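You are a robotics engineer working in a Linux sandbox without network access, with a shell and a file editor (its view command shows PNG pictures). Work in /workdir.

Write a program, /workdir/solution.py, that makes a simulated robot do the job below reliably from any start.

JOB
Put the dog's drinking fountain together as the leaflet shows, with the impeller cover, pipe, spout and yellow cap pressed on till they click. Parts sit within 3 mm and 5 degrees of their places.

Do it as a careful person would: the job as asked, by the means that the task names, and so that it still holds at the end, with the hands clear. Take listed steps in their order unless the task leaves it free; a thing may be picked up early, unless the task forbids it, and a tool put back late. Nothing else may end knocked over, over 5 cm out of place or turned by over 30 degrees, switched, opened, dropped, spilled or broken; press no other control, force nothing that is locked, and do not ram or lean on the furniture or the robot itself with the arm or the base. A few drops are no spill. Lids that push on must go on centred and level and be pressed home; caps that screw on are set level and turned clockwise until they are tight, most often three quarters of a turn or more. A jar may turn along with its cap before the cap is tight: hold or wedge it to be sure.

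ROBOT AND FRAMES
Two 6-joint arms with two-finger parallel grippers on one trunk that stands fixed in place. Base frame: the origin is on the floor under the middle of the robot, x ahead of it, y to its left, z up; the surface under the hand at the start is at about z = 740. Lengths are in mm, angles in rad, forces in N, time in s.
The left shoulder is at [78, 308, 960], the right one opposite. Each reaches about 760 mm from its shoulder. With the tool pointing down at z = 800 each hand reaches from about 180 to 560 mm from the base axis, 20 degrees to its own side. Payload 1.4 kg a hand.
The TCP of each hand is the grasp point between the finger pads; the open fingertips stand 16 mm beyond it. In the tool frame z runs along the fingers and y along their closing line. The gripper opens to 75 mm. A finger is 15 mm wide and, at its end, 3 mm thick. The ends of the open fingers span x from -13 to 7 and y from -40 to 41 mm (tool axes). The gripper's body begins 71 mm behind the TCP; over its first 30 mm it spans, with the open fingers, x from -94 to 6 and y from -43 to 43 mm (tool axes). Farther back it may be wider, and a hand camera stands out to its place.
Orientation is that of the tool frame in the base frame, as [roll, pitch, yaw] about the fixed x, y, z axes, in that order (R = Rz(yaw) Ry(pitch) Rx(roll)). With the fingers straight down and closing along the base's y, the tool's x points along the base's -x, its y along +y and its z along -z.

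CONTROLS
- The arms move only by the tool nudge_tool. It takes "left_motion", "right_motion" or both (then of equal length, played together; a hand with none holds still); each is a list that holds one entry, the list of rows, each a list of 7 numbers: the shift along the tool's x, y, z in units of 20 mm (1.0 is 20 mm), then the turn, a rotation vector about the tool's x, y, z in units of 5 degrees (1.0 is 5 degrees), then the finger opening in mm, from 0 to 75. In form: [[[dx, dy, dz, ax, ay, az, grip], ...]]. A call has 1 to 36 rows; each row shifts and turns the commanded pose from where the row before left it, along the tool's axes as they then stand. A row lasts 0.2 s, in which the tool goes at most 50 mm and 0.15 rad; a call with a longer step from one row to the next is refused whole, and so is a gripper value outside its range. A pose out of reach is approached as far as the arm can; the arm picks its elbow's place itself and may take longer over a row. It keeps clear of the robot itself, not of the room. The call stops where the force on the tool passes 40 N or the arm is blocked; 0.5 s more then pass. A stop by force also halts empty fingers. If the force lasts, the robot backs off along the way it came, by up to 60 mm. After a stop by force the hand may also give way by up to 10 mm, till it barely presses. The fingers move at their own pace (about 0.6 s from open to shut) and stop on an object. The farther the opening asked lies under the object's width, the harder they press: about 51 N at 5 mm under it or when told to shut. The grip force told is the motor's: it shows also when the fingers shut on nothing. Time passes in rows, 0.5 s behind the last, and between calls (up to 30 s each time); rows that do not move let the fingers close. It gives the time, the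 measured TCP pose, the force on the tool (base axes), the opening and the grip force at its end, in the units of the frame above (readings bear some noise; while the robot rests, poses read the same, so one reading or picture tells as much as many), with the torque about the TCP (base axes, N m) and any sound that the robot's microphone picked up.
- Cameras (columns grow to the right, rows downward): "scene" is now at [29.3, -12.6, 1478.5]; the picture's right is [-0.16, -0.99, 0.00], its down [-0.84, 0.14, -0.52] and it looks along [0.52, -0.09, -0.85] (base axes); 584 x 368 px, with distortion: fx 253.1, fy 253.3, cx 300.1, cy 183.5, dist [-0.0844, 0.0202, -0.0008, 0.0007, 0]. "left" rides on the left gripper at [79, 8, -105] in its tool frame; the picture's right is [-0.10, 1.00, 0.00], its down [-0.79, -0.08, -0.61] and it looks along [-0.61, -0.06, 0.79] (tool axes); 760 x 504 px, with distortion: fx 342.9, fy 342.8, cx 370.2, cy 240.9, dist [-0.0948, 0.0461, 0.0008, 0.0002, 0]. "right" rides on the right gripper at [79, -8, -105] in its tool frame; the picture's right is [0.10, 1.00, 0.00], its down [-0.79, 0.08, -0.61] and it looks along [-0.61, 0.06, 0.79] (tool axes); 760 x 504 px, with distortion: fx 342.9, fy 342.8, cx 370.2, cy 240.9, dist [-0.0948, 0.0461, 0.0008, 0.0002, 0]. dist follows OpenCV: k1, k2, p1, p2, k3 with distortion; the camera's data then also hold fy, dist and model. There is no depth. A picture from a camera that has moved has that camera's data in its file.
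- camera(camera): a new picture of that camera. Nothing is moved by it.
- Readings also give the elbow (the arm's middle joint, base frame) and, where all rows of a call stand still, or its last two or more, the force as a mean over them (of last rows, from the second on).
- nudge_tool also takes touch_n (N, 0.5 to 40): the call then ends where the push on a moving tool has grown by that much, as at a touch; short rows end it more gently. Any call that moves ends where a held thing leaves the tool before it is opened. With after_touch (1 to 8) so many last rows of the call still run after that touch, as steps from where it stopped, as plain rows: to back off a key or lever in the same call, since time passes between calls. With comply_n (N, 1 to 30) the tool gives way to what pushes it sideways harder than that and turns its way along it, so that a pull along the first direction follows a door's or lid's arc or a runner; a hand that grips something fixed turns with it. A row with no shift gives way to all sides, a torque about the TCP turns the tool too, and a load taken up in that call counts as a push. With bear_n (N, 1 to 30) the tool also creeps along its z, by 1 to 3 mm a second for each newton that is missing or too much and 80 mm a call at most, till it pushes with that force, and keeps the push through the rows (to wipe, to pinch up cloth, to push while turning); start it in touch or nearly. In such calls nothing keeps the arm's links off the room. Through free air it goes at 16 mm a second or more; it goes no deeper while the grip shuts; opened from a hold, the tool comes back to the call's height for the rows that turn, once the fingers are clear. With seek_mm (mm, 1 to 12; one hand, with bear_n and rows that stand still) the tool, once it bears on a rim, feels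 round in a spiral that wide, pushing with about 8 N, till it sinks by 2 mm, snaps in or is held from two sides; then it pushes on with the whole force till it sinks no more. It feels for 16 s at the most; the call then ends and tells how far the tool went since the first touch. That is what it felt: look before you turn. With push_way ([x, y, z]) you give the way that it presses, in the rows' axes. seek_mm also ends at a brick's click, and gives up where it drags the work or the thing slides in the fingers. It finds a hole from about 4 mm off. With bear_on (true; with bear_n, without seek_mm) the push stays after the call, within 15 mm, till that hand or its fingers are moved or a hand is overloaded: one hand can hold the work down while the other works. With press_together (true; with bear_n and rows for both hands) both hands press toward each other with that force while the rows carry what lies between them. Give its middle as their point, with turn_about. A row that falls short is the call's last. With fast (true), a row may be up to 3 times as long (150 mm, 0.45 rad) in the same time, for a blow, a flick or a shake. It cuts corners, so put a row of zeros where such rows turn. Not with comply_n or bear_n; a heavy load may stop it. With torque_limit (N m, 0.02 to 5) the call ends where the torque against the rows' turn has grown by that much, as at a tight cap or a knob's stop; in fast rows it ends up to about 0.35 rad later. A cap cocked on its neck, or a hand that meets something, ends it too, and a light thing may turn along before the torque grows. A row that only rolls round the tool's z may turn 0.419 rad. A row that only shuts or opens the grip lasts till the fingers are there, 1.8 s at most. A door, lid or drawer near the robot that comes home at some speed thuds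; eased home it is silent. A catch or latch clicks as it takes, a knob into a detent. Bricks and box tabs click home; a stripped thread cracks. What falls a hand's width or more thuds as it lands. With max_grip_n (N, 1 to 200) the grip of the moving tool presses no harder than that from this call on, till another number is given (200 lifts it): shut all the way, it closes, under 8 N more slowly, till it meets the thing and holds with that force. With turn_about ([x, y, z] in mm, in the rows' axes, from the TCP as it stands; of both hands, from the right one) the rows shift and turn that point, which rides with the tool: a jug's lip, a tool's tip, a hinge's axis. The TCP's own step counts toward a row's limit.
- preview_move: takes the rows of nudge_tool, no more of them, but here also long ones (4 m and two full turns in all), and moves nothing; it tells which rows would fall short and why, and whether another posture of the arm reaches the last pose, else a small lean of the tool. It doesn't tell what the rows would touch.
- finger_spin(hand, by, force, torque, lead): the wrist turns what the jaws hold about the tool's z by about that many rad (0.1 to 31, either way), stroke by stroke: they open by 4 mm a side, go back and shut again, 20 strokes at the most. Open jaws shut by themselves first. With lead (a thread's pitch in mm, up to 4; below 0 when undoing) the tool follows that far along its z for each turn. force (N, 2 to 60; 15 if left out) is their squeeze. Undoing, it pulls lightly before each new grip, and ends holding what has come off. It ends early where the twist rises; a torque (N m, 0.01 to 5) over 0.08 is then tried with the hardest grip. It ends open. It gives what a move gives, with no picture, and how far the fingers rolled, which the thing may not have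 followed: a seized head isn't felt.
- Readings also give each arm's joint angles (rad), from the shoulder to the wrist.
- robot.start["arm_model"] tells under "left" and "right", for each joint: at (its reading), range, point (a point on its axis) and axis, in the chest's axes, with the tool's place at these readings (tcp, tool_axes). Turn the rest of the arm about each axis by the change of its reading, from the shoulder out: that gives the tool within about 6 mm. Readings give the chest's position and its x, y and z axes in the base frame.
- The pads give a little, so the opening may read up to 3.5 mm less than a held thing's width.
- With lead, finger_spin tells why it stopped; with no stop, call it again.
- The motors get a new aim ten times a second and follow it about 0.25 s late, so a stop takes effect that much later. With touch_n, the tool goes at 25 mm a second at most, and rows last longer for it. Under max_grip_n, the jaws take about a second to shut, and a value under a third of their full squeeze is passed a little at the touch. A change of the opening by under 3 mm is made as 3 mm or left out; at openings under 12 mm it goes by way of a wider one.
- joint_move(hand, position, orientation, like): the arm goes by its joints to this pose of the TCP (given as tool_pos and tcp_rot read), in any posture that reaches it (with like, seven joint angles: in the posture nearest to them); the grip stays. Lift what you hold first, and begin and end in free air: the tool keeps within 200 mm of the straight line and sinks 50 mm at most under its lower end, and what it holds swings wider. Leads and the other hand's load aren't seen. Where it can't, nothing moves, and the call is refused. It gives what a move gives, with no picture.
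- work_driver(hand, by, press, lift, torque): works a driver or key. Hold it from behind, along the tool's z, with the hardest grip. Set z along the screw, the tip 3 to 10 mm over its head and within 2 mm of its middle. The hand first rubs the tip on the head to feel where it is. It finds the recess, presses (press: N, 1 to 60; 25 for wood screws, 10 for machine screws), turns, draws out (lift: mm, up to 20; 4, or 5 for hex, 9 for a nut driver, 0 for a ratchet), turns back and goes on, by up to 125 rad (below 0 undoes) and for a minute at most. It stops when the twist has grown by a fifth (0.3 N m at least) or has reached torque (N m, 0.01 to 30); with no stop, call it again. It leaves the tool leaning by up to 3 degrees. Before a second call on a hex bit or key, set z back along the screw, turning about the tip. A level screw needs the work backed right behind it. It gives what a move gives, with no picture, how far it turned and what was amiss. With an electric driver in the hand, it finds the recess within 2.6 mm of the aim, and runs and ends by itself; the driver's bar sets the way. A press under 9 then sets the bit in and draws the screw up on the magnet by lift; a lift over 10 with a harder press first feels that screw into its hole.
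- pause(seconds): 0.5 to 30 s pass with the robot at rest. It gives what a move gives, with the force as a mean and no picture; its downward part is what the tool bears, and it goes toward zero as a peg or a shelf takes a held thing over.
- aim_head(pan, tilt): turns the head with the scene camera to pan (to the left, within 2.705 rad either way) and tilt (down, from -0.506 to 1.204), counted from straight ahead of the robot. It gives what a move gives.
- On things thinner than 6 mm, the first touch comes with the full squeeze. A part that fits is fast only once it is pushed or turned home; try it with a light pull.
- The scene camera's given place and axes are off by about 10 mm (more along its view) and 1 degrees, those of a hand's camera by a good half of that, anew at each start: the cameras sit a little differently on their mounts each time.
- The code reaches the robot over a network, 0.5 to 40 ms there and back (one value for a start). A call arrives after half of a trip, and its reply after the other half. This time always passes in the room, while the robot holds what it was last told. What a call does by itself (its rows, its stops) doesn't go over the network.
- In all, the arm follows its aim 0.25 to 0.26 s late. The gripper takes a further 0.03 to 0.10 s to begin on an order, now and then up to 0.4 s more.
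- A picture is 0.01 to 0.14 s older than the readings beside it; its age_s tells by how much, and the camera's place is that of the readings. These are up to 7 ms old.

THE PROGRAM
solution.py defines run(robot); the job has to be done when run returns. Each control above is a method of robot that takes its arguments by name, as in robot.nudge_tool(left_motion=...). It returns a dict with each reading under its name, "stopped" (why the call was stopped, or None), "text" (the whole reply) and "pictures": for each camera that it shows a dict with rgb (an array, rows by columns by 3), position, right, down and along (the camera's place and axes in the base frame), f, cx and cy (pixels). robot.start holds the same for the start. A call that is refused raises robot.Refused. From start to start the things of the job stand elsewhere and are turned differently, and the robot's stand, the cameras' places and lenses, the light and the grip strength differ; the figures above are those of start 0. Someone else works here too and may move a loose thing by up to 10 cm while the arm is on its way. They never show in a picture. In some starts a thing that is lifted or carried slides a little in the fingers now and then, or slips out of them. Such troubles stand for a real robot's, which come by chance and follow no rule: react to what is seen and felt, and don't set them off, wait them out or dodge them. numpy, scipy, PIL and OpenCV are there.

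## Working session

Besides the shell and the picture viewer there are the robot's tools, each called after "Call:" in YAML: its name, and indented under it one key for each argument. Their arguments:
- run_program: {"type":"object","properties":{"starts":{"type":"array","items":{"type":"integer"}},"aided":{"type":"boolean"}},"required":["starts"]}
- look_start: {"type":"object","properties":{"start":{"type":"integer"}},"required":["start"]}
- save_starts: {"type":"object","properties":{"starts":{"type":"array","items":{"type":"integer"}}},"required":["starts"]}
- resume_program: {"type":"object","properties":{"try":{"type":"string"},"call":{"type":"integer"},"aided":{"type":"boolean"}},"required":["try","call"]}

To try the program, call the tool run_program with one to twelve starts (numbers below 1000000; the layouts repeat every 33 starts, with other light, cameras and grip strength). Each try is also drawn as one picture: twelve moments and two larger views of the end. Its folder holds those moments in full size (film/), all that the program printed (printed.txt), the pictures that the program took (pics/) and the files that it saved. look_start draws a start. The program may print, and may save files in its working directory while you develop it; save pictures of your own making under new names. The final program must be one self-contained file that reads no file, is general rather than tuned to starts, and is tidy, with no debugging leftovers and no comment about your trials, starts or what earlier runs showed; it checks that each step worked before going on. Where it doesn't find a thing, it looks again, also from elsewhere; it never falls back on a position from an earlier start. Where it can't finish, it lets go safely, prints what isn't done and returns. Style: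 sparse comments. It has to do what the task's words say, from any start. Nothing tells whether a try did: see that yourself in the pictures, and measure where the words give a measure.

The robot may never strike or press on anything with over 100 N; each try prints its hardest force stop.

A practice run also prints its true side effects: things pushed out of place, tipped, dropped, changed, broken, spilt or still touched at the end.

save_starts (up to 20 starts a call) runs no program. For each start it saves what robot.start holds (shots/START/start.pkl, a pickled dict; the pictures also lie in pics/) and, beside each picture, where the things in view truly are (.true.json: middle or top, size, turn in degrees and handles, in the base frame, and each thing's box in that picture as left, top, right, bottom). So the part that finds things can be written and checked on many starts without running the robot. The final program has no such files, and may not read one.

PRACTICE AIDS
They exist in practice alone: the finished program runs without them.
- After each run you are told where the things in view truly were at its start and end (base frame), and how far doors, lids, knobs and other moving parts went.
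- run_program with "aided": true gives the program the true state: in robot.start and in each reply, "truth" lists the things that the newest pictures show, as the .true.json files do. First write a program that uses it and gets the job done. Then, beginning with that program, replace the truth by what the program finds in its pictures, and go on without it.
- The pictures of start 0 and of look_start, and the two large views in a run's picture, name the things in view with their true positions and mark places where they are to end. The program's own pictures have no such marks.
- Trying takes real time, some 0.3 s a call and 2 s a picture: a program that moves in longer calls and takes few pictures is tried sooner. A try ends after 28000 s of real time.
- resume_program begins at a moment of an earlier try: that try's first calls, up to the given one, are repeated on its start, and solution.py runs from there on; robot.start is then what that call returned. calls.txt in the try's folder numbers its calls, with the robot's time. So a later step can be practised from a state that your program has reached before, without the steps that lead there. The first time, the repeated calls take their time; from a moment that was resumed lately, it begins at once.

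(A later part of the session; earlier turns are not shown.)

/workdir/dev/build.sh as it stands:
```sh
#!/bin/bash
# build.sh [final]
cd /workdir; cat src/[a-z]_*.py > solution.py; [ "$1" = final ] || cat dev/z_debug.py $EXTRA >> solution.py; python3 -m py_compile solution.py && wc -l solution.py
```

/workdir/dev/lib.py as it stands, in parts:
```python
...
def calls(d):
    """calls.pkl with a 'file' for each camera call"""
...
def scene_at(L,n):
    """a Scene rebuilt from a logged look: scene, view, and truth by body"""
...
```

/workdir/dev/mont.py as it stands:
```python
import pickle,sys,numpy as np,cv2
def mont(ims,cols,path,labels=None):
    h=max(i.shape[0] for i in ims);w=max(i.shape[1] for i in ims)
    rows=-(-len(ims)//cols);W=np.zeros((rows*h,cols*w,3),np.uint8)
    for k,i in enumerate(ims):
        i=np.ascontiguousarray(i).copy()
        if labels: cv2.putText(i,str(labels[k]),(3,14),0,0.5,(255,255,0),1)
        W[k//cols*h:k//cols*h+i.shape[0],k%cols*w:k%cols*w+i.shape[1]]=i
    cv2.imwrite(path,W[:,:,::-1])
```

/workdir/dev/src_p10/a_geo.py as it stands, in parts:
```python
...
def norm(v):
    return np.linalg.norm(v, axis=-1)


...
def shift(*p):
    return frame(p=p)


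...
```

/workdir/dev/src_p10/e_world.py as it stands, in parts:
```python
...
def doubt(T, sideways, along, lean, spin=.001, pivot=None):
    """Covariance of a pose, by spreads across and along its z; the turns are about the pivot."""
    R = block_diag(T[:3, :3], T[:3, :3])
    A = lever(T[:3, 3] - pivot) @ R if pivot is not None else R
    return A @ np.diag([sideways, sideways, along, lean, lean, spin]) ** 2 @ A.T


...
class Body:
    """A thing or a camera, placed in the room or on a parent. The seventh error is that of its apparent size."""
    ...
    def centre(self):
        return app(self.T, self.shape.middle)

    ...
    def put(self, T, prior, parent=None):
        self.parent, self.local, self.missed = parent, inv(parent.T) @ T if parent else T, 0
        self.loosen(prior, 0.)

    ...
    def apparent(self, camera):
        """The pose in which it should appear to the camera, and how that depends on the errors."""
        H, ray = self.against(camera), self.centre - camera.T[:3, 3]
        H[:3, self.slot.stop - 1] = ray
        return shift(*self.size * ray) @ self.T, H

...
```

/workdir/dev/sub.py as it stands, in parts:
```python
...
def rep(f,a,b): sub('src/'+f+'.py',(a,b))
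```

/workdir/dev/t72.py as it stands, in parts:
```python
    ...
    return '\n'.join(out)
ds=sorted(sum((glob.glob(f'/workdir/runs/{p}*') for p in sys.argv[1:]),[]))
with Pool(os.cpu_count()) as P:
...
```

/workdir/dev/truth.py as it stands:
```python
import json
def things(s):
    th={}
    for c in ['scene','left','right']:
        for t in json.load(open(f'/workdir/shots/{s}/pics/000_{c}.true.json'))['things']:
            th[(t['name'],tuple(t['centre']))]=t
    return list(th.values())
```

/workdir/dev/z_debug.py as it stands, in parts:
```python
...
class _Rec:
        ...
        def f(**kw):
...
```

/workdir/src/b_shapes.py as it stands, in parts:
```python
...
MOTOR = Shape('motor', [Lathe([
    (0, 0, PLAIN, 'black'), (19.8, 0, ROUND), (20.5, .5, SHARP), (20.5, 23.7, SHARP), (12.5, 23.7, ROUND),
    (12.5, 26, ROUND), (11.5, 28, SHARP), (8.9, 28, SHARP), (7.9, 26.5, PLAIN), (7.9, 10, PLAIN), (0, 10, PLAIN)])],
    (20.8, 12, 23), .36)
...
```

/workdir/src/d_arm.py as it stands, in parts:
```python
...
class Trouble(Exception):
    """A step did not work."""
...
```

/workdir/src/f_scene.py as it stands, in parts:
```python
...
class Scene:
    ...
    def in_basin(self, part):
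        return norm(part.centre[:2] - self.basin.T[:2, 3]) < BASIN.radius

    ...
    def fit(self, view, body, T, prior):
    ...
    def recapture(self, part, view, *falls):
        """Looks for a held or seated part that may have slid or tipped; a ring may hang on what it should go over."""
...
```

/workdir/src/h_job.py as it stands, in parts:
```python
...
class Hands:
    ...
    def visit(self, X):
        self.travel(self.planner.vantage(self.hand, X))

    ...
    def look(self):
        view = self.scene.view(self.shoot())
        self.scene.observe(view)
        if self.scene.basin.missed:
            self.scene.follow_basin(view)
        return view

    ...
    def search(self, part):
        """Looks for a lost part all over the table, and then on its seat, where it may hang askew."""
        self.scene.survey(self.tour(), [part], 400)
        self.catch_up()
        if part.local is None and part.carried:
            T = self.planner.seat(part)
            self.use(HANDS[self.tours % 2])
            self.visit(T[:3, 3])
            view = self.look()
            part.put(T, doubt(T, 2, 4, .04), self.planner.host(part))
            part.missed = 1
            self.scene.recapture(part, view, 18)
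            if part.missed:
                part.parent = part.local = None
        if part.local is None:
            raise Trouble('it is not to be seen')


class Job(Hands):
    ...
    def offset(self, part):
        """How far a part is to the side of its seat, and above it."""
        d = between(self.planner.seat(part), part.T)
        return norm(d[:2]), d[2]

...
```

```bash
cd /workdir && cat src/c_vision.py; cat dev/t74.py
```

```text
# ---------------------------------------------------------------- vision

class View:
    """One picture, with maps of its edges by direction and of its colours."""

    def __init__(self, picture, white=None):
        self.rgb = picture['rgb']
        self.focal = np.array([picture['f'], picture['fy']])
        self.centre = np.array([picture['cx'], picture['cy']])
        self.dist = [float(k) for k in picture['dist']]
        self.T = frame(Rotation.from_matrix(np.c_[picture['right'], picture['down'], picture['along']]).as_matrix(),
                       picture['position'])
        self.size = np.array(self.rgb.shape[1::-1])
        self.open = np.ones(self.rgb.shape[:2], np.uint8)
        self.image = cv2.GaussianBlur(self.rgb.astype(np.float32), (0, 0), .7)
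        self.maps = np.zeros((WAYS + len(COLOURS), *self.open.shape), np.uint8)
        self.map_edges()
        if white is not None:
            self.map_colours(white)

    def map_edges(self):
        smooth = cv2.GaussianBlur(self.image, (0, 0), .7)
        gx, gy = cv2.Sobel(smooth, -1, 1, 0, scale=1 / 8), cv2.Sobel(smooth, -1, 0, 1, scale=1 / 8)
        xx, xy, yy = (cv2.transform(a * b, np.ones((1, 3))) for a, b in ((gx, gx), (gx, gy), (gy, gy)))
        self.faint = 1.5 + 2 * np.sqrt(np.percentile((xx + yy)[::4, ::4], 30))
        for k in range(WAYS):
            c, s = np.float32([np.cos(k * np.pi / WAYS), np.sin(k * np.pi / WAYS)])
            across = c * c * xx + 2 * c * s * xy + s * s * yy
            strength = np.maximum(across - 2 * (xx + yy - across), 0) / (xx + yy + np.float32(self.faint ** 2))
            self.maps[k] = 255 * cv2.GaussianBlur(strength, (0, 0), 1.)

    def tones(self, white):
        logs = np.log(cv2.GaussianBlur(self.image, (0, 0), 1.) / np.float32(white) + np.float32(.04))
        return cv2.transform(logs, np.array([[1, -1, 0], [0, -1, 1], [1 / 3, 1 / 3, 1 / 3]]))

    def map_colours(self, white):
        tones = self.tones(white)
        for name, (mean, spread) in COLOURS.items():
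            off = cv2.transform(tones, np.c_[np.eye(3), -np.array(mean)] / np.array(spread)[:, None])
            self.maps[CHANNEL[name]] = 255 / (1 + cv2.transform(off * off, np.ones((1, 3)) / 5) ** 3)

    def project(self, X):
        Y = (X - self.T[:3, 3].astype(X.dtype)) @ self.T[:3, :3].astype(X.dtype)
        z = np.maximum(Y[..., 2], 1)
        x, y = Y[..., 0] / z, Y[..., 1] / z
        k1, k2, p1, p2, _ = self.dist
        r = np.minimum(x * x + y * y, 3)
        g = 1 + r * (k1 + k2 * r) + 2 * (p1 * y + p2 * x)
        return np.stack([x * g + p2 * r, y * g + p1 * r], -1) * self.focal.astype(X.dtype) + self.centre.astype(X.dtype)

    def cover(self, blocks, margin):
        """Marks what these convex blocks hide."""
        for block in blocks.reshape(len(blocks), -1, 3):
            a, b = np.triu_indices(len(block), 1)
            X = np.linspace(block[a], block[b], 7).reshape(-1, 3)
            X = X[app(inv(self.T), X)[:, 2] > 12]
            if len(X):
                hull = cv2.convexHull(np.rint(self.project(X)).astype(np.int32))
                cv2.fillConvexPoly(self.open, hull, 0)
                cv2.polylines(self.open, [hull], True, 0, 2 * margin)

    def index(self, u):
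        """Flat index of each pixel, and whether it lies in the picture."""
        x, y = (np.clip(u[..., i] + .5, 1, self.size[i] - 2).astype(np.int32) for i in (0, 1))
        return y * int(self.size[0]) + x, (x > 1) & (y > 1) & (x < self.size[0] - 2) & (y < self.size[1] - 2)

    def shows(self, X):
        i, inside = self.index(self.project(X))
        return inside & (self.open.ravel()[i] > 0)

    def faces(self, centre, reach):
        """Whether some of this ball may lie in the picture."""
        Y = app(inv(self.T), centre)
        return Y[2] > 0 and (abs(Y[:2]) < .6 * self.size / self.focal * Y[2] + 1.4 * reach).all()

    def peaks(self, u, n, reach):
        """Offsets along the normals n at which edges cross them, and how clear each is (0 to 1)."""
        offsets = np.arange(-reach - 1, reach + 1.1, .5)
        line = u[:, None] + offsets[:, None] * n[:, None]
        left, middle, right = (cv2.remap(self.image, (line + a * n[:, None, ::-1] * [1, -1]).astype(np.float32), None,
                                         cv2.INTER_CUBIC, borderMode=cv2.BORDER_REPLICATE) for a in (-1.2, 0, 1.2))
        profile = (left + middle + right) / 3
        g = norm(profile[:, 2:] - profile[:, :-2])
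        before, g, after = g[:, :-2], g[:, 1:-1], g[:, 2:]
        where = offsets[2:-2] + .25 * np.clip((before - after) / np.minimum(before - 2 * g + after, -1e-6), -1, 1)
        clear = g * g / (g * g + self.faint ** 2 + 2 * norm(left - right)[:, 2:-2] ** 2 / 2.4 ** 2)
        return where, clear * ((g > before) & (g >= after)) * (.4 + .6 * g / (g.max(1, keepdims=True) + 1e-6))


class Outline:
    """What a view would show of a shape in a pose: edge points with their normals, and coloured points."""

    def __init__(self, view, shape, T, others=(), in_front=None, pixels=4.):
        self.view, self.T = view, T
        eye = view.T[:3, 3]
        self.range = norm(app(T, shape.middle) - eye)
        F = shape.features(app(inv(T), eye), pixels * self.range / view.focal[0])
        X = app(T, F[:, :3])
        seen = view.shows(X)
        if in_front:
            seen |= in_front(X) & view.index(view.project(X))[1]
        for other in others:
            back = inv(other.T)
            ray, to = unit(X - eye), app(other.T, other.shape.middle) - eye
            near = seen & (norm(np.cross(ray, to)) < other.shape.reach)
            if near.any():
                seen[near] = ~other.shape.hides(app(back, eye), app(back, X[near]), 1.5)
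        self.edge = F[seen, 6] < 0
        self.count, self.total = self.edge.sum(), (F[:, 6] < 0).sum()
        self.share = self.count / max(self.total, 1)
        self.X = X[seen]
        self.u = view.project(self.X)
        self.slope = np.stack([view.project(self.X + .01 * e) - self.u for e in np.eye(3)], -1) / .01
        self.normal = unit(np.einsum('nij,nj->ni', self.slope, F[seen, 3:6] @ T[:3, :3].T))[:, ::-1] * [1, -1]
        way = np.rint(np.arctan2(self.normal[:, 1], self.normal[:, 0]) * WAYS / np.pi) % WAYS
        self.channel = np.where(self.edge, way, F[seen, 6]).astype(np.int32)
        self.motion = np.concatenate([self.slope, np.cross((self.X - T[:3, 3])[:, None], self.slope)], 2)
        self.weight = np.where(self.edge, 1 / max(self.count, 1), 1 / max(len(self.X) - self.count, 1))

    def match(self, u, keep=slice(None), masked=True):
        """How well the picture bears out the edges and the colours at these pixels (each 0 to 1)."""
        i, ok = self.view.index(u)
        if masked:
            ok &= self.view.open.ravel()[i] > 0
        value = self.view.maps.ravel()[i + self.channel[keep] * self.view.open.size] * ok
        edge = self.edge[keep]
        return [value[..., k].sum(-1) / (255. * max(k.sum(), 1)) for k in (edge, ~edge)]

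    def explore(self, prior, masked):
        """The small motion within the prior that matches best, by annealed sampling."""
        rng = np.random.default_rng(0)
        keep = rng.permutation(len(self.X))[:160]
        motion = self.motion[keep].reshape(-1, 6)
        spread, stiff = motion.T @ motion / len(motion), np.linalg.inv(prior)
        wide = np.sqrt(np.trace(spread @ prior))
        best, scatter = np.zeros((1, 6)), 1.7 * prior
        for n, pixels in ((int(np.clip(40 * wide ** 2, 300, 6000)), 2.), (900, 1.), (600, .5), (300, .5)):
            x = np.repeat(best, n // len(best), 0)
            x = np.vstack([best, x + rng.standard_normal(x.shape) @ np.linalg.cholesky(scatter).T])
            edges, colours = self.match(self.u[keep] + (x @ motion.T).reshape(len(x), -1, 2), keep, masked)
            score = edges + .4 * colours - .004 * ((x @ stiff) * x).sum(1)
            best = x[np.argsort(-score)[:n // 100 + 5]]
            scatter = np.linalg.inv(2 * stiff + spread / pixels ** 2)
        return best[0]


class Fit:
    """The pose of a shape that best explains one view, near a guess with a covariance."""

    def __init__(self, view, shape, guess, prior, others=(), in_front=None, by_colour=.6):
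        self.T, self.score, self.support, self.surprise = guess, 0., 0., 0.
        stiff = np.linalg.inv(prior)
        for blur in (None, 1.5, .8):
            line = Outline(view, shape, self.T, others, in_front)
            self.count, self.total, self.share = line.count, line.total, line.share
            if line.count < 10:
                return
            if blur is None:
                self.T = nudged(guess, line.explore(prior, in_front is None))
                continue
            n = line.normal[line.edge]
            where, clear = view.peaks(line.u[line.edge], n, 4)
            slope = np.einsum('ni,nij->nj', n, line.motion[line.edge])
            x, gone = np.zeros(6), between(guess, self.T)
            for sigma in np.linspace(blur, .6 * blur + .2, 4):
                weight = clear * np.exp(-.5 * ((where - (slope @ x)[:, None]) / sigma) ** 2)
                total = weight.sum(1)
                trust = total / (total + .2) * 4 / (1 + line.count / 50)
                self.information = slope.T @ (slope * trust[:, None])
                pull = slope.T @ (trust * (weight * where).sum(1) / (total + 1e-9))
                x = np.linalg.solve(self.information + stiff, pull - stiff @ gone)
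            self.T = nudged(self.T, x)
        self.moved = between(guess, self.T)
        self.surprise = self.moved @ stiff @ self.moved
        self.support = weight.max(1).mean()
        self.colour = line.match(line.u, masked=False)[1] if line.count < len(line.X) else .7
        self.score = self.support * (1 - by_colour + by_colour * self.colour)
        self.range, self.ray = line.range, unit(app(self.T, shape.middle) - view.T[:3, 3])
        self.pull = stiff @ self.moved
from lib import *
# t74.py run name n,n,..: zoom on a body with its fit
L=calls(sys.argv[1]);ims=[];lab=[]
for n in map(int,sys.argv[3].split(',')):
    sc,v,tr=scene_at(L,n);ps=[b for b in sc.parts if sys.argv[2] in b.shape.name];p=sorted(ps,key=lambda b:b.how=='seated')[0]
    f=sc.fit(v,p,p.apparent(sc.cameras[v.hand])[0],doubt(p.T,1.5,1.5,.03));print(n,'%.2f share %.2f sup %.2f col %.2f'%(f.score,f.share,getattr(f,'support',0),getattr(f,'colour',0)))
    o=Outline(v,p.shape,f.T,[b for b in sc.bodies() if b is not p and b.shape is not BOARD])
    tn=v.tones(sc.white[v.hand]).reshape(-1,3)[v.index(o.u)[0]]
    for ch in set(o.channel[~o.edge]):print('   ',list(COLOURS)[ch-WAYS],np.median(tn[o.channel==ch],0),COLOURS[list(COLOURS)[ch-WAYS]])
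    c=v.project(np.array([p.centre]))[0].astype(int);box=(c[0]-110,c[1]-90,c[0]+110,c[1]+90)
    ims+=[draw(v,[],1.3,box),draw(v,[o],1.3,box,True)];lab+=[str(n),'']
mont(ims,4,'/workdir/out/a.png',lab)
```

```bash
cd /workdir && OMP_NUM_THREADS=1 python3 dev/t74.py 033_start239 motor 35,37,41,47,50,58
```

```text
35 0.37 share 0.83 sup 0.39 col 0.78
    black [-0.04  0.1  -1.83] ((0.02, 0, -1.4), (0.12, 0.14, 0.55))
37 0.26 share 0.84 sup 0.31 col 0.45
    black [-0.08  0.14 -2.07] ((0.02, 0, -1.4), (0.12, 0.14, 0.55))
41 0.30 share 0.84 sup 0.35 col 0.48
    black [-0.1   0.15 -1.93] ((0.02, 0, -1.4), (0.12, 0.14, 0.55))
47 0.25 share 0.70 sup 0.30 col 0.38
    black [-0.13  0.15 -2.2 ] ((0.02, 0, -1.4), (0.12, 0.14, 0.55))
50 0.28 share 0.88 sup 0.31 col 0.52
    black [-0.09  0.14 -2.03] ((0.02, 0, -1.4), (0.12, 0.14, 0.55))
58 0.46 share 0.85 sup 0.48 col 0.93
    black [-0.04  0.08 -1.58] ((0.02, 0, -1.4), (0.12, 0.14, 0.55))
```

View /workdir/out/a.png

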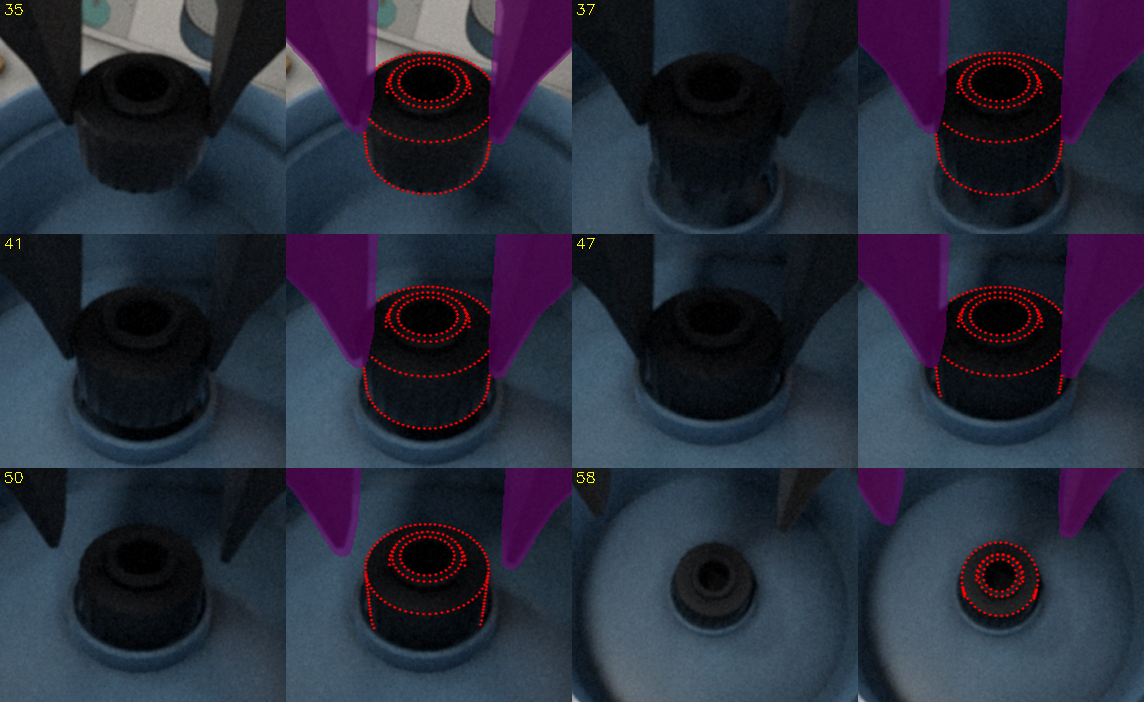

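```bash
cd /workdir && sed -n 1,158p src/b_shapes.py; cat dev/lib.py; cat dev/sub.py
```

```text
# ---------------------------------------------------------------- shapes

# Mean and spread of log(red / green), log(blue / green) and log(brightness), against the table.
COLOURS = {
    'sky': ((-.28, .19, -.6), (.11, .08, .45)),
    'black': ((.02, 0, -1.4), (.12, .14, .55)),
    'white': ((.01, -.01, 0), (.05, .06, .35)),
    'grey': ((.01, .03, -.6), (.05, .06, .3)),
    'steel': ((.01, .03, -.35), (.05, .06, .28)),
    'blue': ((-.5, .6, -.9), (.25, .2, .5)),
    'green': ((-.36, -.62, -1.2), (.2, .2, .55)),
    'teal': ((-.8, 0, -.85), (.3, .1, .5)),
    'yellow': ((.2, -1.2, -.6), (.12, .3, .5)),
    'wood': ((.24, -.48, -.3), (.08, .14, .4)),
    'table': ((0, 0, -.03), (.04, .05, .22)),
}
WAYS = 8
CHANNEL = {name: WAYS + i for i, name in enumerate(COLOURS)}
PLAIN, ROUND, SHARP = 0, 1, 2


class Lathe:
    """A solid of revolution. Rows (r, z, kind of edge[, colour from here on]) run out, up and back in."""

    def __init__(self, rows, x=0.):
        self.at = np.array([x, 0., 0.])
        self.a = np.array([row[:2] for row in rows], float)
        self.edge = np.array([row[2] for row in rows])
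        self.paint, colour = [], None
        for row in rows:
            colour = row[3] if len(row) > 3 else colour
            self.paint.append(CHANNEL.get(colour))
        self.d = np.roll(self.a, -1, 0) - self.a
        self.length = norm(self.d)
        self.normal = self.d[:, ::-1] * [1, -1] / self.length[:, None]
        self.convex = (np.roll(self.normal, 1, 0) * self.d).sum(1) < 0

    def features(self, eye, step):
        """Rows of point, tangent and channel (-1 on an edge, else its colour) that face the eye."""
        eye = eye - self.at
        rho, toward = np.hypot(*eye[:2]) + 1e-9, np.arctan2(eye[1], eye[0])
        limit = self.normal[:, 0] * self.a[:, 0] - self.normal[:, 1] * (eye[2] - self.a[:, 1])
        out = []

        def circle(r, gap):
            n = int(np.clip(2 * np.pi * r / gap, 6, 120))
            return (np.arange(n) + .5) * 2 * np.pi / n

        def facing(i, angle, by=0.):
            return self.normal[i, 0] * rho * np.cos(angle) > limit[i] + by

        def add(rz, angle, along, channel):
            c, s = np.cos(angle + toward), np.sin(angle + toward)
            t = (-s, c, 0) if along is None else (along[0] * c, along[0] * s, along[1])
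            out.append(np.stack(np.broadcast_arrays(rz[..., 0] * c, rz[..., 0] * s, rz[..., 1], *t, channel), -1))

        for i, rz in enumerate(self.a):
            if self.edge[i]:
                angle = circle(rz[0], step)
                below, above = facing(i - 1, angle), facing(i, angle)
                add(rz, angle[(below != above) & self.convex[i] | below & above & (self.edge[i] == SHARP)], None, -1)
            n = int(self.length[i] / step + .5)
            if n and self.edge[i] and self.edge[(i + 1) % len(self.a)] and abs(limit[i]) < self.normal[i, 0] * rho:
                side = np.arccos(limit[i] / (self.normal[i, 0] * rho))
                for angle in (side, -side):
                    add(rz + (np.arange(n)[:, None] + .5) / n * self.d[i], angle, unit(self.d[i]), -1)
            if self.paint[i] and self.length[i] > .6 * step:
                gap = max(step, self.a[:, 0].max() / 4)
                n = int(self.length[i] / gap) + 1
                for f in (np.arange(n) + .5) / n:
                    angle = circle(rz[0] + f * self.d[i, 0], gap)
                    add(rz + f * self.d[i], angle[facing(i, angle, .25 * norm(eye))], None, self.paint[i])
        out = np.vstack(out)
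        out[:, :3] += self.at
        return out

    def hides(self, eye, X, slack):
        """Whether the solid stands between the eye and each point."""
        e, D = eye - self.at, X - eye
        A, B, C = (D[:, :2] ** 2).sum(1)[:, None], (D[:, :2] @ e[:2])[:, None], e[:2] @ e[:2]
        nr, nz = self.normal.T
        k, dz = nr * self.a[:, 0] + nz * (self.a[:, 1] - e[2]), D[:, 2:]
        a, b = nr ** 2 * A - (nz * dz) ** 2, nr ** 2 * B + k * nz * dz
        flat = abs(nr) < 1e-6
        disc = np.where(flat, 0, b * b - a * (nr ** 2 * C - k ** 2))
        hidden = np.zeros(len(X), bool)
        with np.errstate(all='ignore'):
            for t in ((-b + np.sqrt(disc)) / a, (-b - np.sqrt(disc)) / a):
                r, z = np.sqrt(A * t * t + 2 * B * t + C) - self.a[:, 0], e[2] + t * dz - self.a[:, 1]
                along = nr * z - nz * r
                hidden |= ((t > 0) & (t < 1 - slack / norm(D)[:, None]) & (along >= 0) & (along <= self.length)
                           & (abs(nr * r + nz * z) < 1e-3) & (flat | (disc > 1e-7 * b * b))).any(1)
        return hidden

    def distance(self, X):
        """From points to the solid; below zero inside it."""
        X = X - self.at
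        p = np.c_[np.hypot(X[:, 0], X[:, 1]), X[:, 2]][:, None] - self.a
        f = np.clip((p * self.d).sum(2) / self.length ** 2, 0, 1)
        gap = norm(p - f[..., None] * self.d)[:, self.a[:, 0] * 2 + self.d[:, 0] > 0].min(1)
        crosses = ((p[..., 1] < 0) != (p[..., 1] < self.d[:, 1])) & ((p * self.normal).sum(2) * self.d[:, 1] < 0)
        return np.where(crosses.sum(1) % 2, -gap, gap)


class Shape:
    """A part: its solids, the half width and band of heights where it is gripped, and the score that proves it seen."""

    def __init__(self, name, lathes, grip=None, sure=.42, soft=False, lying=90 * DEG):
        self.name, self.lathes = name, lathes
        self.radius, self.height = lathes[0].a.max(0)
        self.middle = UP * self.height / 2
        self.reach = np.hypot(self.radius, self.height / 2)
        self.grip, self.soft, self.lying = grip, soft, lying
        self.sure, self.likely = sure, max(sure - .12, .3)

    def features(self, eye, step):
        F = np.vstack([lathe.features(eye, step) for lathe in self.lathes])
        return F[~self.hides(eye, F[:, :3], .4)]

    def hides(self, eye, X, slack):
        return np.any([lathe.hides(eye, X, slack) for lathe in self.lathes], 0)

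    def distance(self, X):
        return np.min([lathe.distance(X) for lathe in self.lathes], 0)

    def drum(self):
        """Points round its foot and its top."""
        a = np.arange(16) * np.pi / 8
        return np.vstack([np.c_[self.radius * np.cos(a), self.radius * np.sin(a), 0 * a + z] for z in (0, self.height)])

    def lowest(self, R):
        r, z = self.lathes[0].a.T
        return (z * R[2, 2] - r * np.hypot(R[2, 0], R[2, 1])).min()

    def resting(self, xy, floor, R=np.eye(3)):
        """Pose with the middle over xy and the lowest point on the floor."""
        return frame(R, [*(xy - (R @ self.middle)[:2]), floor - self.lowest(R)])


class Squashed:
    """A soft shape in a grip, shrunk by a factor along the closing line; that is the y axis of the given frame."""

    def __init__(self, shape, grip, factor):
        self.shape, self.middle = shape, shape.middle
        self.A = grip @ np.diag([1, factor, 1, 1]) @ inv(grip)

    def features(self, eye, step):
        F = self.shape.features(app(np.linalg.inv(self.A), eye), step)
        return np.c_[app(self.A, F[:, :3]), F[:, 3:6] @ self.A[:3, :3].T, F[:, 6]]


class Board:
    """A drying board."""
    name, half, height, radius, reach = 'board', np.array([125., 135.]), 9., 184., 184.
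    middle, likely = UP * height / 2, .3

import sys,pickle,json,glob,time,os
sys.path.insert(0,'/workdir/dev')
import numpy as np,cv2
np.set_printoptions(suppress=True,precision=2,linewidth=200)
for f in sorted(glob.glob('/workdir/src/[a-z]_*.py')): exec(compile(open(f).read(),f,'exec'))
from mont import mont
from truth import things
NAMES={'fountain basin':BASIN,'pump motor':MOTOR,'pump impeller':IMPELLER,'impeller cover':COVER,'foam ring':RING,'riser pipe':PIPE,'filter plate':PLATE,'carbon filter':FILTER,'drinking dish':DISH,'dome spout':SPOUT,'spout cap':CAP}
def tool(r,h): return frame(Rotation.from_euler('xyz',r[h+'_tcp_rot']).as_matrix(),r[h+'_tool_pos'])
def loadpic(path):
    j=json.load(open(path+'.json'));j['rgb']=cv2.imread(path+'.png')[:,:,::-1].copy();return j
class B0:
    def __init__(s,shape,T,tilt=0):s.shape=shape;s.T=T;s.tilt=tilt
def truebodies(s):
    return [B0(NAMES[t['name']],frame(rod([0,0,t['yaw']*DEG]),np.array(t['centre'])-NAMES[t['name']].middle),t['tilt']) for t in things(s%33) if t['name'] in NAMES]
def draw(v,items,f=1,box=None,mask=False):
    im=v.rgb.copy()
    if mask: im[v.open==0]=im[v.open==0]//2+np.array([60,0,60],np.uint8)
    x0,y0,x1,y1=box or(0,0,im.shape[1],im.shape[0])
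    M=np.array([[f,0,(0.5-x0)*f-0.5],[0,f,(0.5-y0)*f-0.5]])
    im=cv2.warpAffine(im,M,(int((x1-x0)*f),int((y1-y0)*f)),flags=cv2.INTER_CUBIC)
    for o in items:
        for p,e in zip(o.u@M[:,:2].T+M[:,2],o.edge):
            if e:cv2.circle(im,(int(p[0]*16),int(p[1]*16)),12,(255,0,0),-1,cv2.LINE_AA,4)
    return np.ascontiguousarray(im[::-1,::-1])
def calib(pic,T,w):
    v=View(pic);M0=inv(T)@v.T;v.T=M0;L=lever(-M0[:3,3]);f=Fit(v,Fingers(w),np.eye(4),L@np.diag([5.]*3+[.01]*3)**2@L.T);return M0,inv(f.T)@M0
def surveyset(d):
    """list of (hand, picture, tool pose, width, mount) from a run's pics folder"""
    out=[];s=int(d.split('start')[-1]);st=pickle.load(open(f'/workdir/shots/{s%33}/start.pkl','rb'));M={}
    for h in HANDS:
        M0=inv(tool(st,h))@View(st['pictures'][h]).T;p=loadpic(f'{d}/pics/000_{h}');T=View(p).T@inv(M0);M[h]=M0,calib(p,T,75)[1]
    for f in sorted(glob.glob(d+'/pics/*.png')):
        h=f[:-4].split('_')[-1]
        if h in HANDS:
            p=loadpic(f[:-4]);out.append((h,p,frame(Rotation.from_matrix(np.c_[p['right'],p['down'],p['along']]).as_matrix(),p['position'])@inv(M[h][0]),75 if '/000_' in f else 0,M[h][1]))
    return s,st,out
class FakeArm:
    def __init__(s,st,h,T):s.chain=Chain(st,h);s.pose=T;s.q=s.chain.ik(T)[0];s.width=75.
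def scene_of(d):
    s,st,out=surveyset(d);arms={h:FakeArm(st,h,[o for o in out if o[0]==h][0][2]) for h in HANDS}
    sc=Scene(arms,{h:[o for o in out if o[0]==h][0][1] for h in HANDS})
    return s,sc,[Shot(h,p,arms[h].chain.ik(T)[0],w) for h,p,T,w,M in out]
def calls(d):
    """calls.pkl with a 'file' for each camera call"""
    d=d if d.startswith('/') or d.startswith('runs') else 'runs/'+d
    L=pickle.load(open(d+'/calls.pkl','rb'));fs=sorted((f for f in glob.glob(d+'/pics/*.png') if '/000_' not in f),key=lambda f:int(os.path.basename(f).split('_')[0]));k=0
    for h,p in L[0][2]['pictures'].items():p['file']=f'{d}/pics/000_{h}.png'
    for name,kw,r in L[1:]:
        if name=='camera':
            r['pictures'][kw['camera']]['file']=fs[k];k+=1
    return L
def rgb_of(L,n):
    return cv2.imread(list(L[n][2]['pictures'].values())[0]['file'])[:,:,::-1].copy()
SH={s.name:s for s in list(NAMES.values())+[BOARD]}
def looked(L,n):
    """view, bodies and in_front at a logged look"""
    r=L[n][2];st=r['_state'];p=dict(r['pictures'][st['hand']],rgb=rgb_of(L,n));v=View(p,st['white']);v.T=st['cam'];v.cover(app(st['tool'],hand_blocks(st['width'])[:-2]),3)
    bs=[]
    for name,T,size,how,missed in st['bodies']:
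        b=B0(SH[name],T);b.how=how;b.missed=missed;b.size=size;b.A=shift(*size*(app(T,b.shape.middle)-v.T[:3,3]))@T;bs.append(b)
    back=inv(st['tool'])
    def front(X):
        X=app(back,X);return (X[:,0]>7)|(abs(X[:,1])<st['width']/2-1.5)
    return v,bs,front
def refit(v,bs,front,b,sd=1):
    return Fit(v,b.shape,b.A,doubt(b.T,sd,sd,.015),[o for o in bs if o is not b and o.shape is not BOARD],front if b.how=='held' else None)
def scene_at(L,n):
    """a Scene rebuilt from a logged look: scene, view, and truth by body"""
    v,bs,front=looked(L,n);st=L[n][2]['_state'];sc=Scene.__new__(Scene);sc.tracker=Tracker();h=v.hand=st['hand'];v.width=st['width']
    ch=Chain(L[0][2],h);t=Tool(sc.tracker,ch,ch.ik(st['tool'])[0]);sc.tracker.P*=1e-4;sc.tools={h:t};c=Body(sc.tracker);c.put(v.T,np.eye(6)*1e-8,t);sc.cameras={h:c}
    sc.boards=[];sc.parts=[];sc.leaflet=None;sc.white={h:st['white']};th=L[n][2].get('truth') or [];th=th.get('things',[]) if isinstance(th,dict) else th;tr={}
    for b in bs:
        B=Body(sc.tracker,b.shape);B.put(b.T,doubt(b.T,.7,.7,.01),t if b.how=='held' else sc.basin if b.how=='seated' else None);B.size=b.size;B.missed=b.missed;B.how=b.how
        if b.shape is BASIN:sc.basin=B
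        else:(sc.boards if b.shape is BOARD else sc.parts).append(B)
        c=[x for x in th if NAMES.get(x['name']) is b.shape]
        if c:tr[B]=min(c,key=lambda x:norm(B.centre-x['centre']))
    return sc,v,tr
def sub(p,*pairs):
    p='/workdir/'+p;s=open(p).read()
    for a,b in pairs:
        assert s.count(a)==1,(p,a,s.count(a))
        s=s.replace(a,b)
    open(p,'w').write(s)
def cut(p,a,b,new):
    """replaces from a up to (not including) b"""
    p='/workdir/'+p;s=open(p).read();assert s.count(a)==1,(a,s.count(a));i=s.index(a);j=s.index(b,i+1) if b else len(s)
    open(p,'w').write(s[:i]+new+s[j:])

def rep(f,a,b): sub('src/'+f+'.py',(a,b))
```

```bash
cd /workdir && cat > dev/t80.py <<'E'
from lib import *
# motor scores: true place vs absent
for d in sorted(sum((glob.glob(f'/workdir/runs/{p}*') for p in sys.argv[1:]),[])):
    try:L=calls(d)
    except Exception as e:print(d,e);continue
    tru=[];fal=[]
    for n,(name,kw,r) in enumerate(L[:140]):
        st=r.get('_state')
        if not st:continue
        hows={b[0]:b[3] for b in st['bodies']}
        if hows.get('motor')=='loose' or hows.get('impeller')!='loose':continue
        sc,v,tr=scene_at(L,n);p=[b for b in sc.parts if b.shape is MOTOR][0]
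        if not sc.in_basin(p) or norm(p.centre-v.T[:3,3])>200:continue
        T=p.apparent(sc.cameras[v.hand])[0];f=sc.fit(v,p,T,doubt(T,1,1,.02));tru.append(f.score)
        if p.centre[2]>850:
            q=Body(sc.tracker,MOTOR);S=sc.basin.T@shift(0,0,8);q.put(S,doubt(S,1,1,.01),sc.basin);fal.append(('absent',sc.fit(v,q,S,doubt(S,2.5,3.5,.07)).score))
        else:
            fal.append(('off',max(sc.fit(v,p,shift(*o)@T,doubt(T,1.5,3,.03)).score for o in((12,0,0),(0,12,0),(-12,0,0),(0,-12,0)))))
    print(d[-12:],'true min %.2f med %.2f'%(min(tru),np.median(tru)),'absent %.2f'%max([s for k,s in fal if k=='absent']+[0]),'off %.2f'%max([s for k,s in fal if k=='off']+[0]),flush=True)
E
(OMP_NUM_THREADS=1 python3 dev/t80.py 033 & OMP_NUM_THREADS=1 python3 dev/t80.py 031 > out/t80b.txt; wait; cat out/t80b.txt); nproc
```

```text
033_start233 true min 0.49 med 0.51 absent 0.35 off 0.50
033_start234 true min 0.30 med 0.35 absent 0.27 off 0.24
033_start235 true min 0.32 med 0.36 absent 0.31 off 0.33
033_start236 true min 0.43 med 0.46 absent 0.29 off 0.46
033_start237 true min 0.36 med 0.40 absent 0.24 off 0.34
033_start238 true min 0.00 med 0.44 absent 0.23 off 0.41
033_start239 true min 0.00 med 0.27 absent 0.31 off 0.44
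033_start240 true min 0.00 med 0.38 absent 0.23 off 0.39
033_start241 true min 0.34 med 0.36 absent 0.32 off 0.36
033_start242 true min 0.24 med 0.32 absent 0.30 off 0.27
033_start243 true min 0.37 med 0.41 absent 0.33 off 0.34
033_start244 true min 0.41 med 0.46 absent 0.29 off 0.38
031_start113 true min 0.00 med 0.45 absent 0.20 off 0.54
031_start175 true min 0.34 med 0.39 absent 0.33 off 0.41
031_start205 true min 0.00 med 0.31 absent 0.28 off 0.31
031_start212 true min 0.00 med 0.18 absent 0.25 off 0.53
031_start222 true min 0.37 med 0.40 absent 0.26 off 0.39
031_start226 true min 0.00 med 0.30 absent 0.24 off 0.29
031_start227 true min 0.00 med 0.39 absent 0.29 off 0.36
031_start228 true min 0.31 med 0.35 absent 0.31 off 0.36
031_start229 true min 0.30 med 0.32 absent 0.39 off 0.33
031_start230 true min 0.00 med 0.43 absent 0.22 off 0.44
031_start231 true min 0.33 med 0.39 absent 0.31 off 0.39
031_start232 true min 0.32 med 0.34 absent 0.27 off 0.37
2
```

```bash
cd /workdir && cp -r src dev/src_p13 && cat > dev/p14.py <<'E'
from sub import *
rep('h_job','''        view = self.look()
        if short or part.missed:
            self.scene.recapture(part, view, -self.offset(part)[1])
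''','''        for from_above in (False, True):
            if from_above:
                self.visit(part.centre)
            view = self.look()
            if short or part.missed:
                self.scene.recapture(part, view, -self.offset(part)[1])
            if not part.missed:
                break
''')
rep('h_job','''            if part.missed:
                raise Trouble('it has moved')
''','''            if part.missed and not self.scene.in_basin(part):  # in there, the hand's own shadow can hide it
                raise Trouble('it has moved')
''')
E
cd dev && python3 p14.py && cd .. && bash dev/build.sh && awk 'length>120' src/*.py
```

```text
2076 solution.py
```

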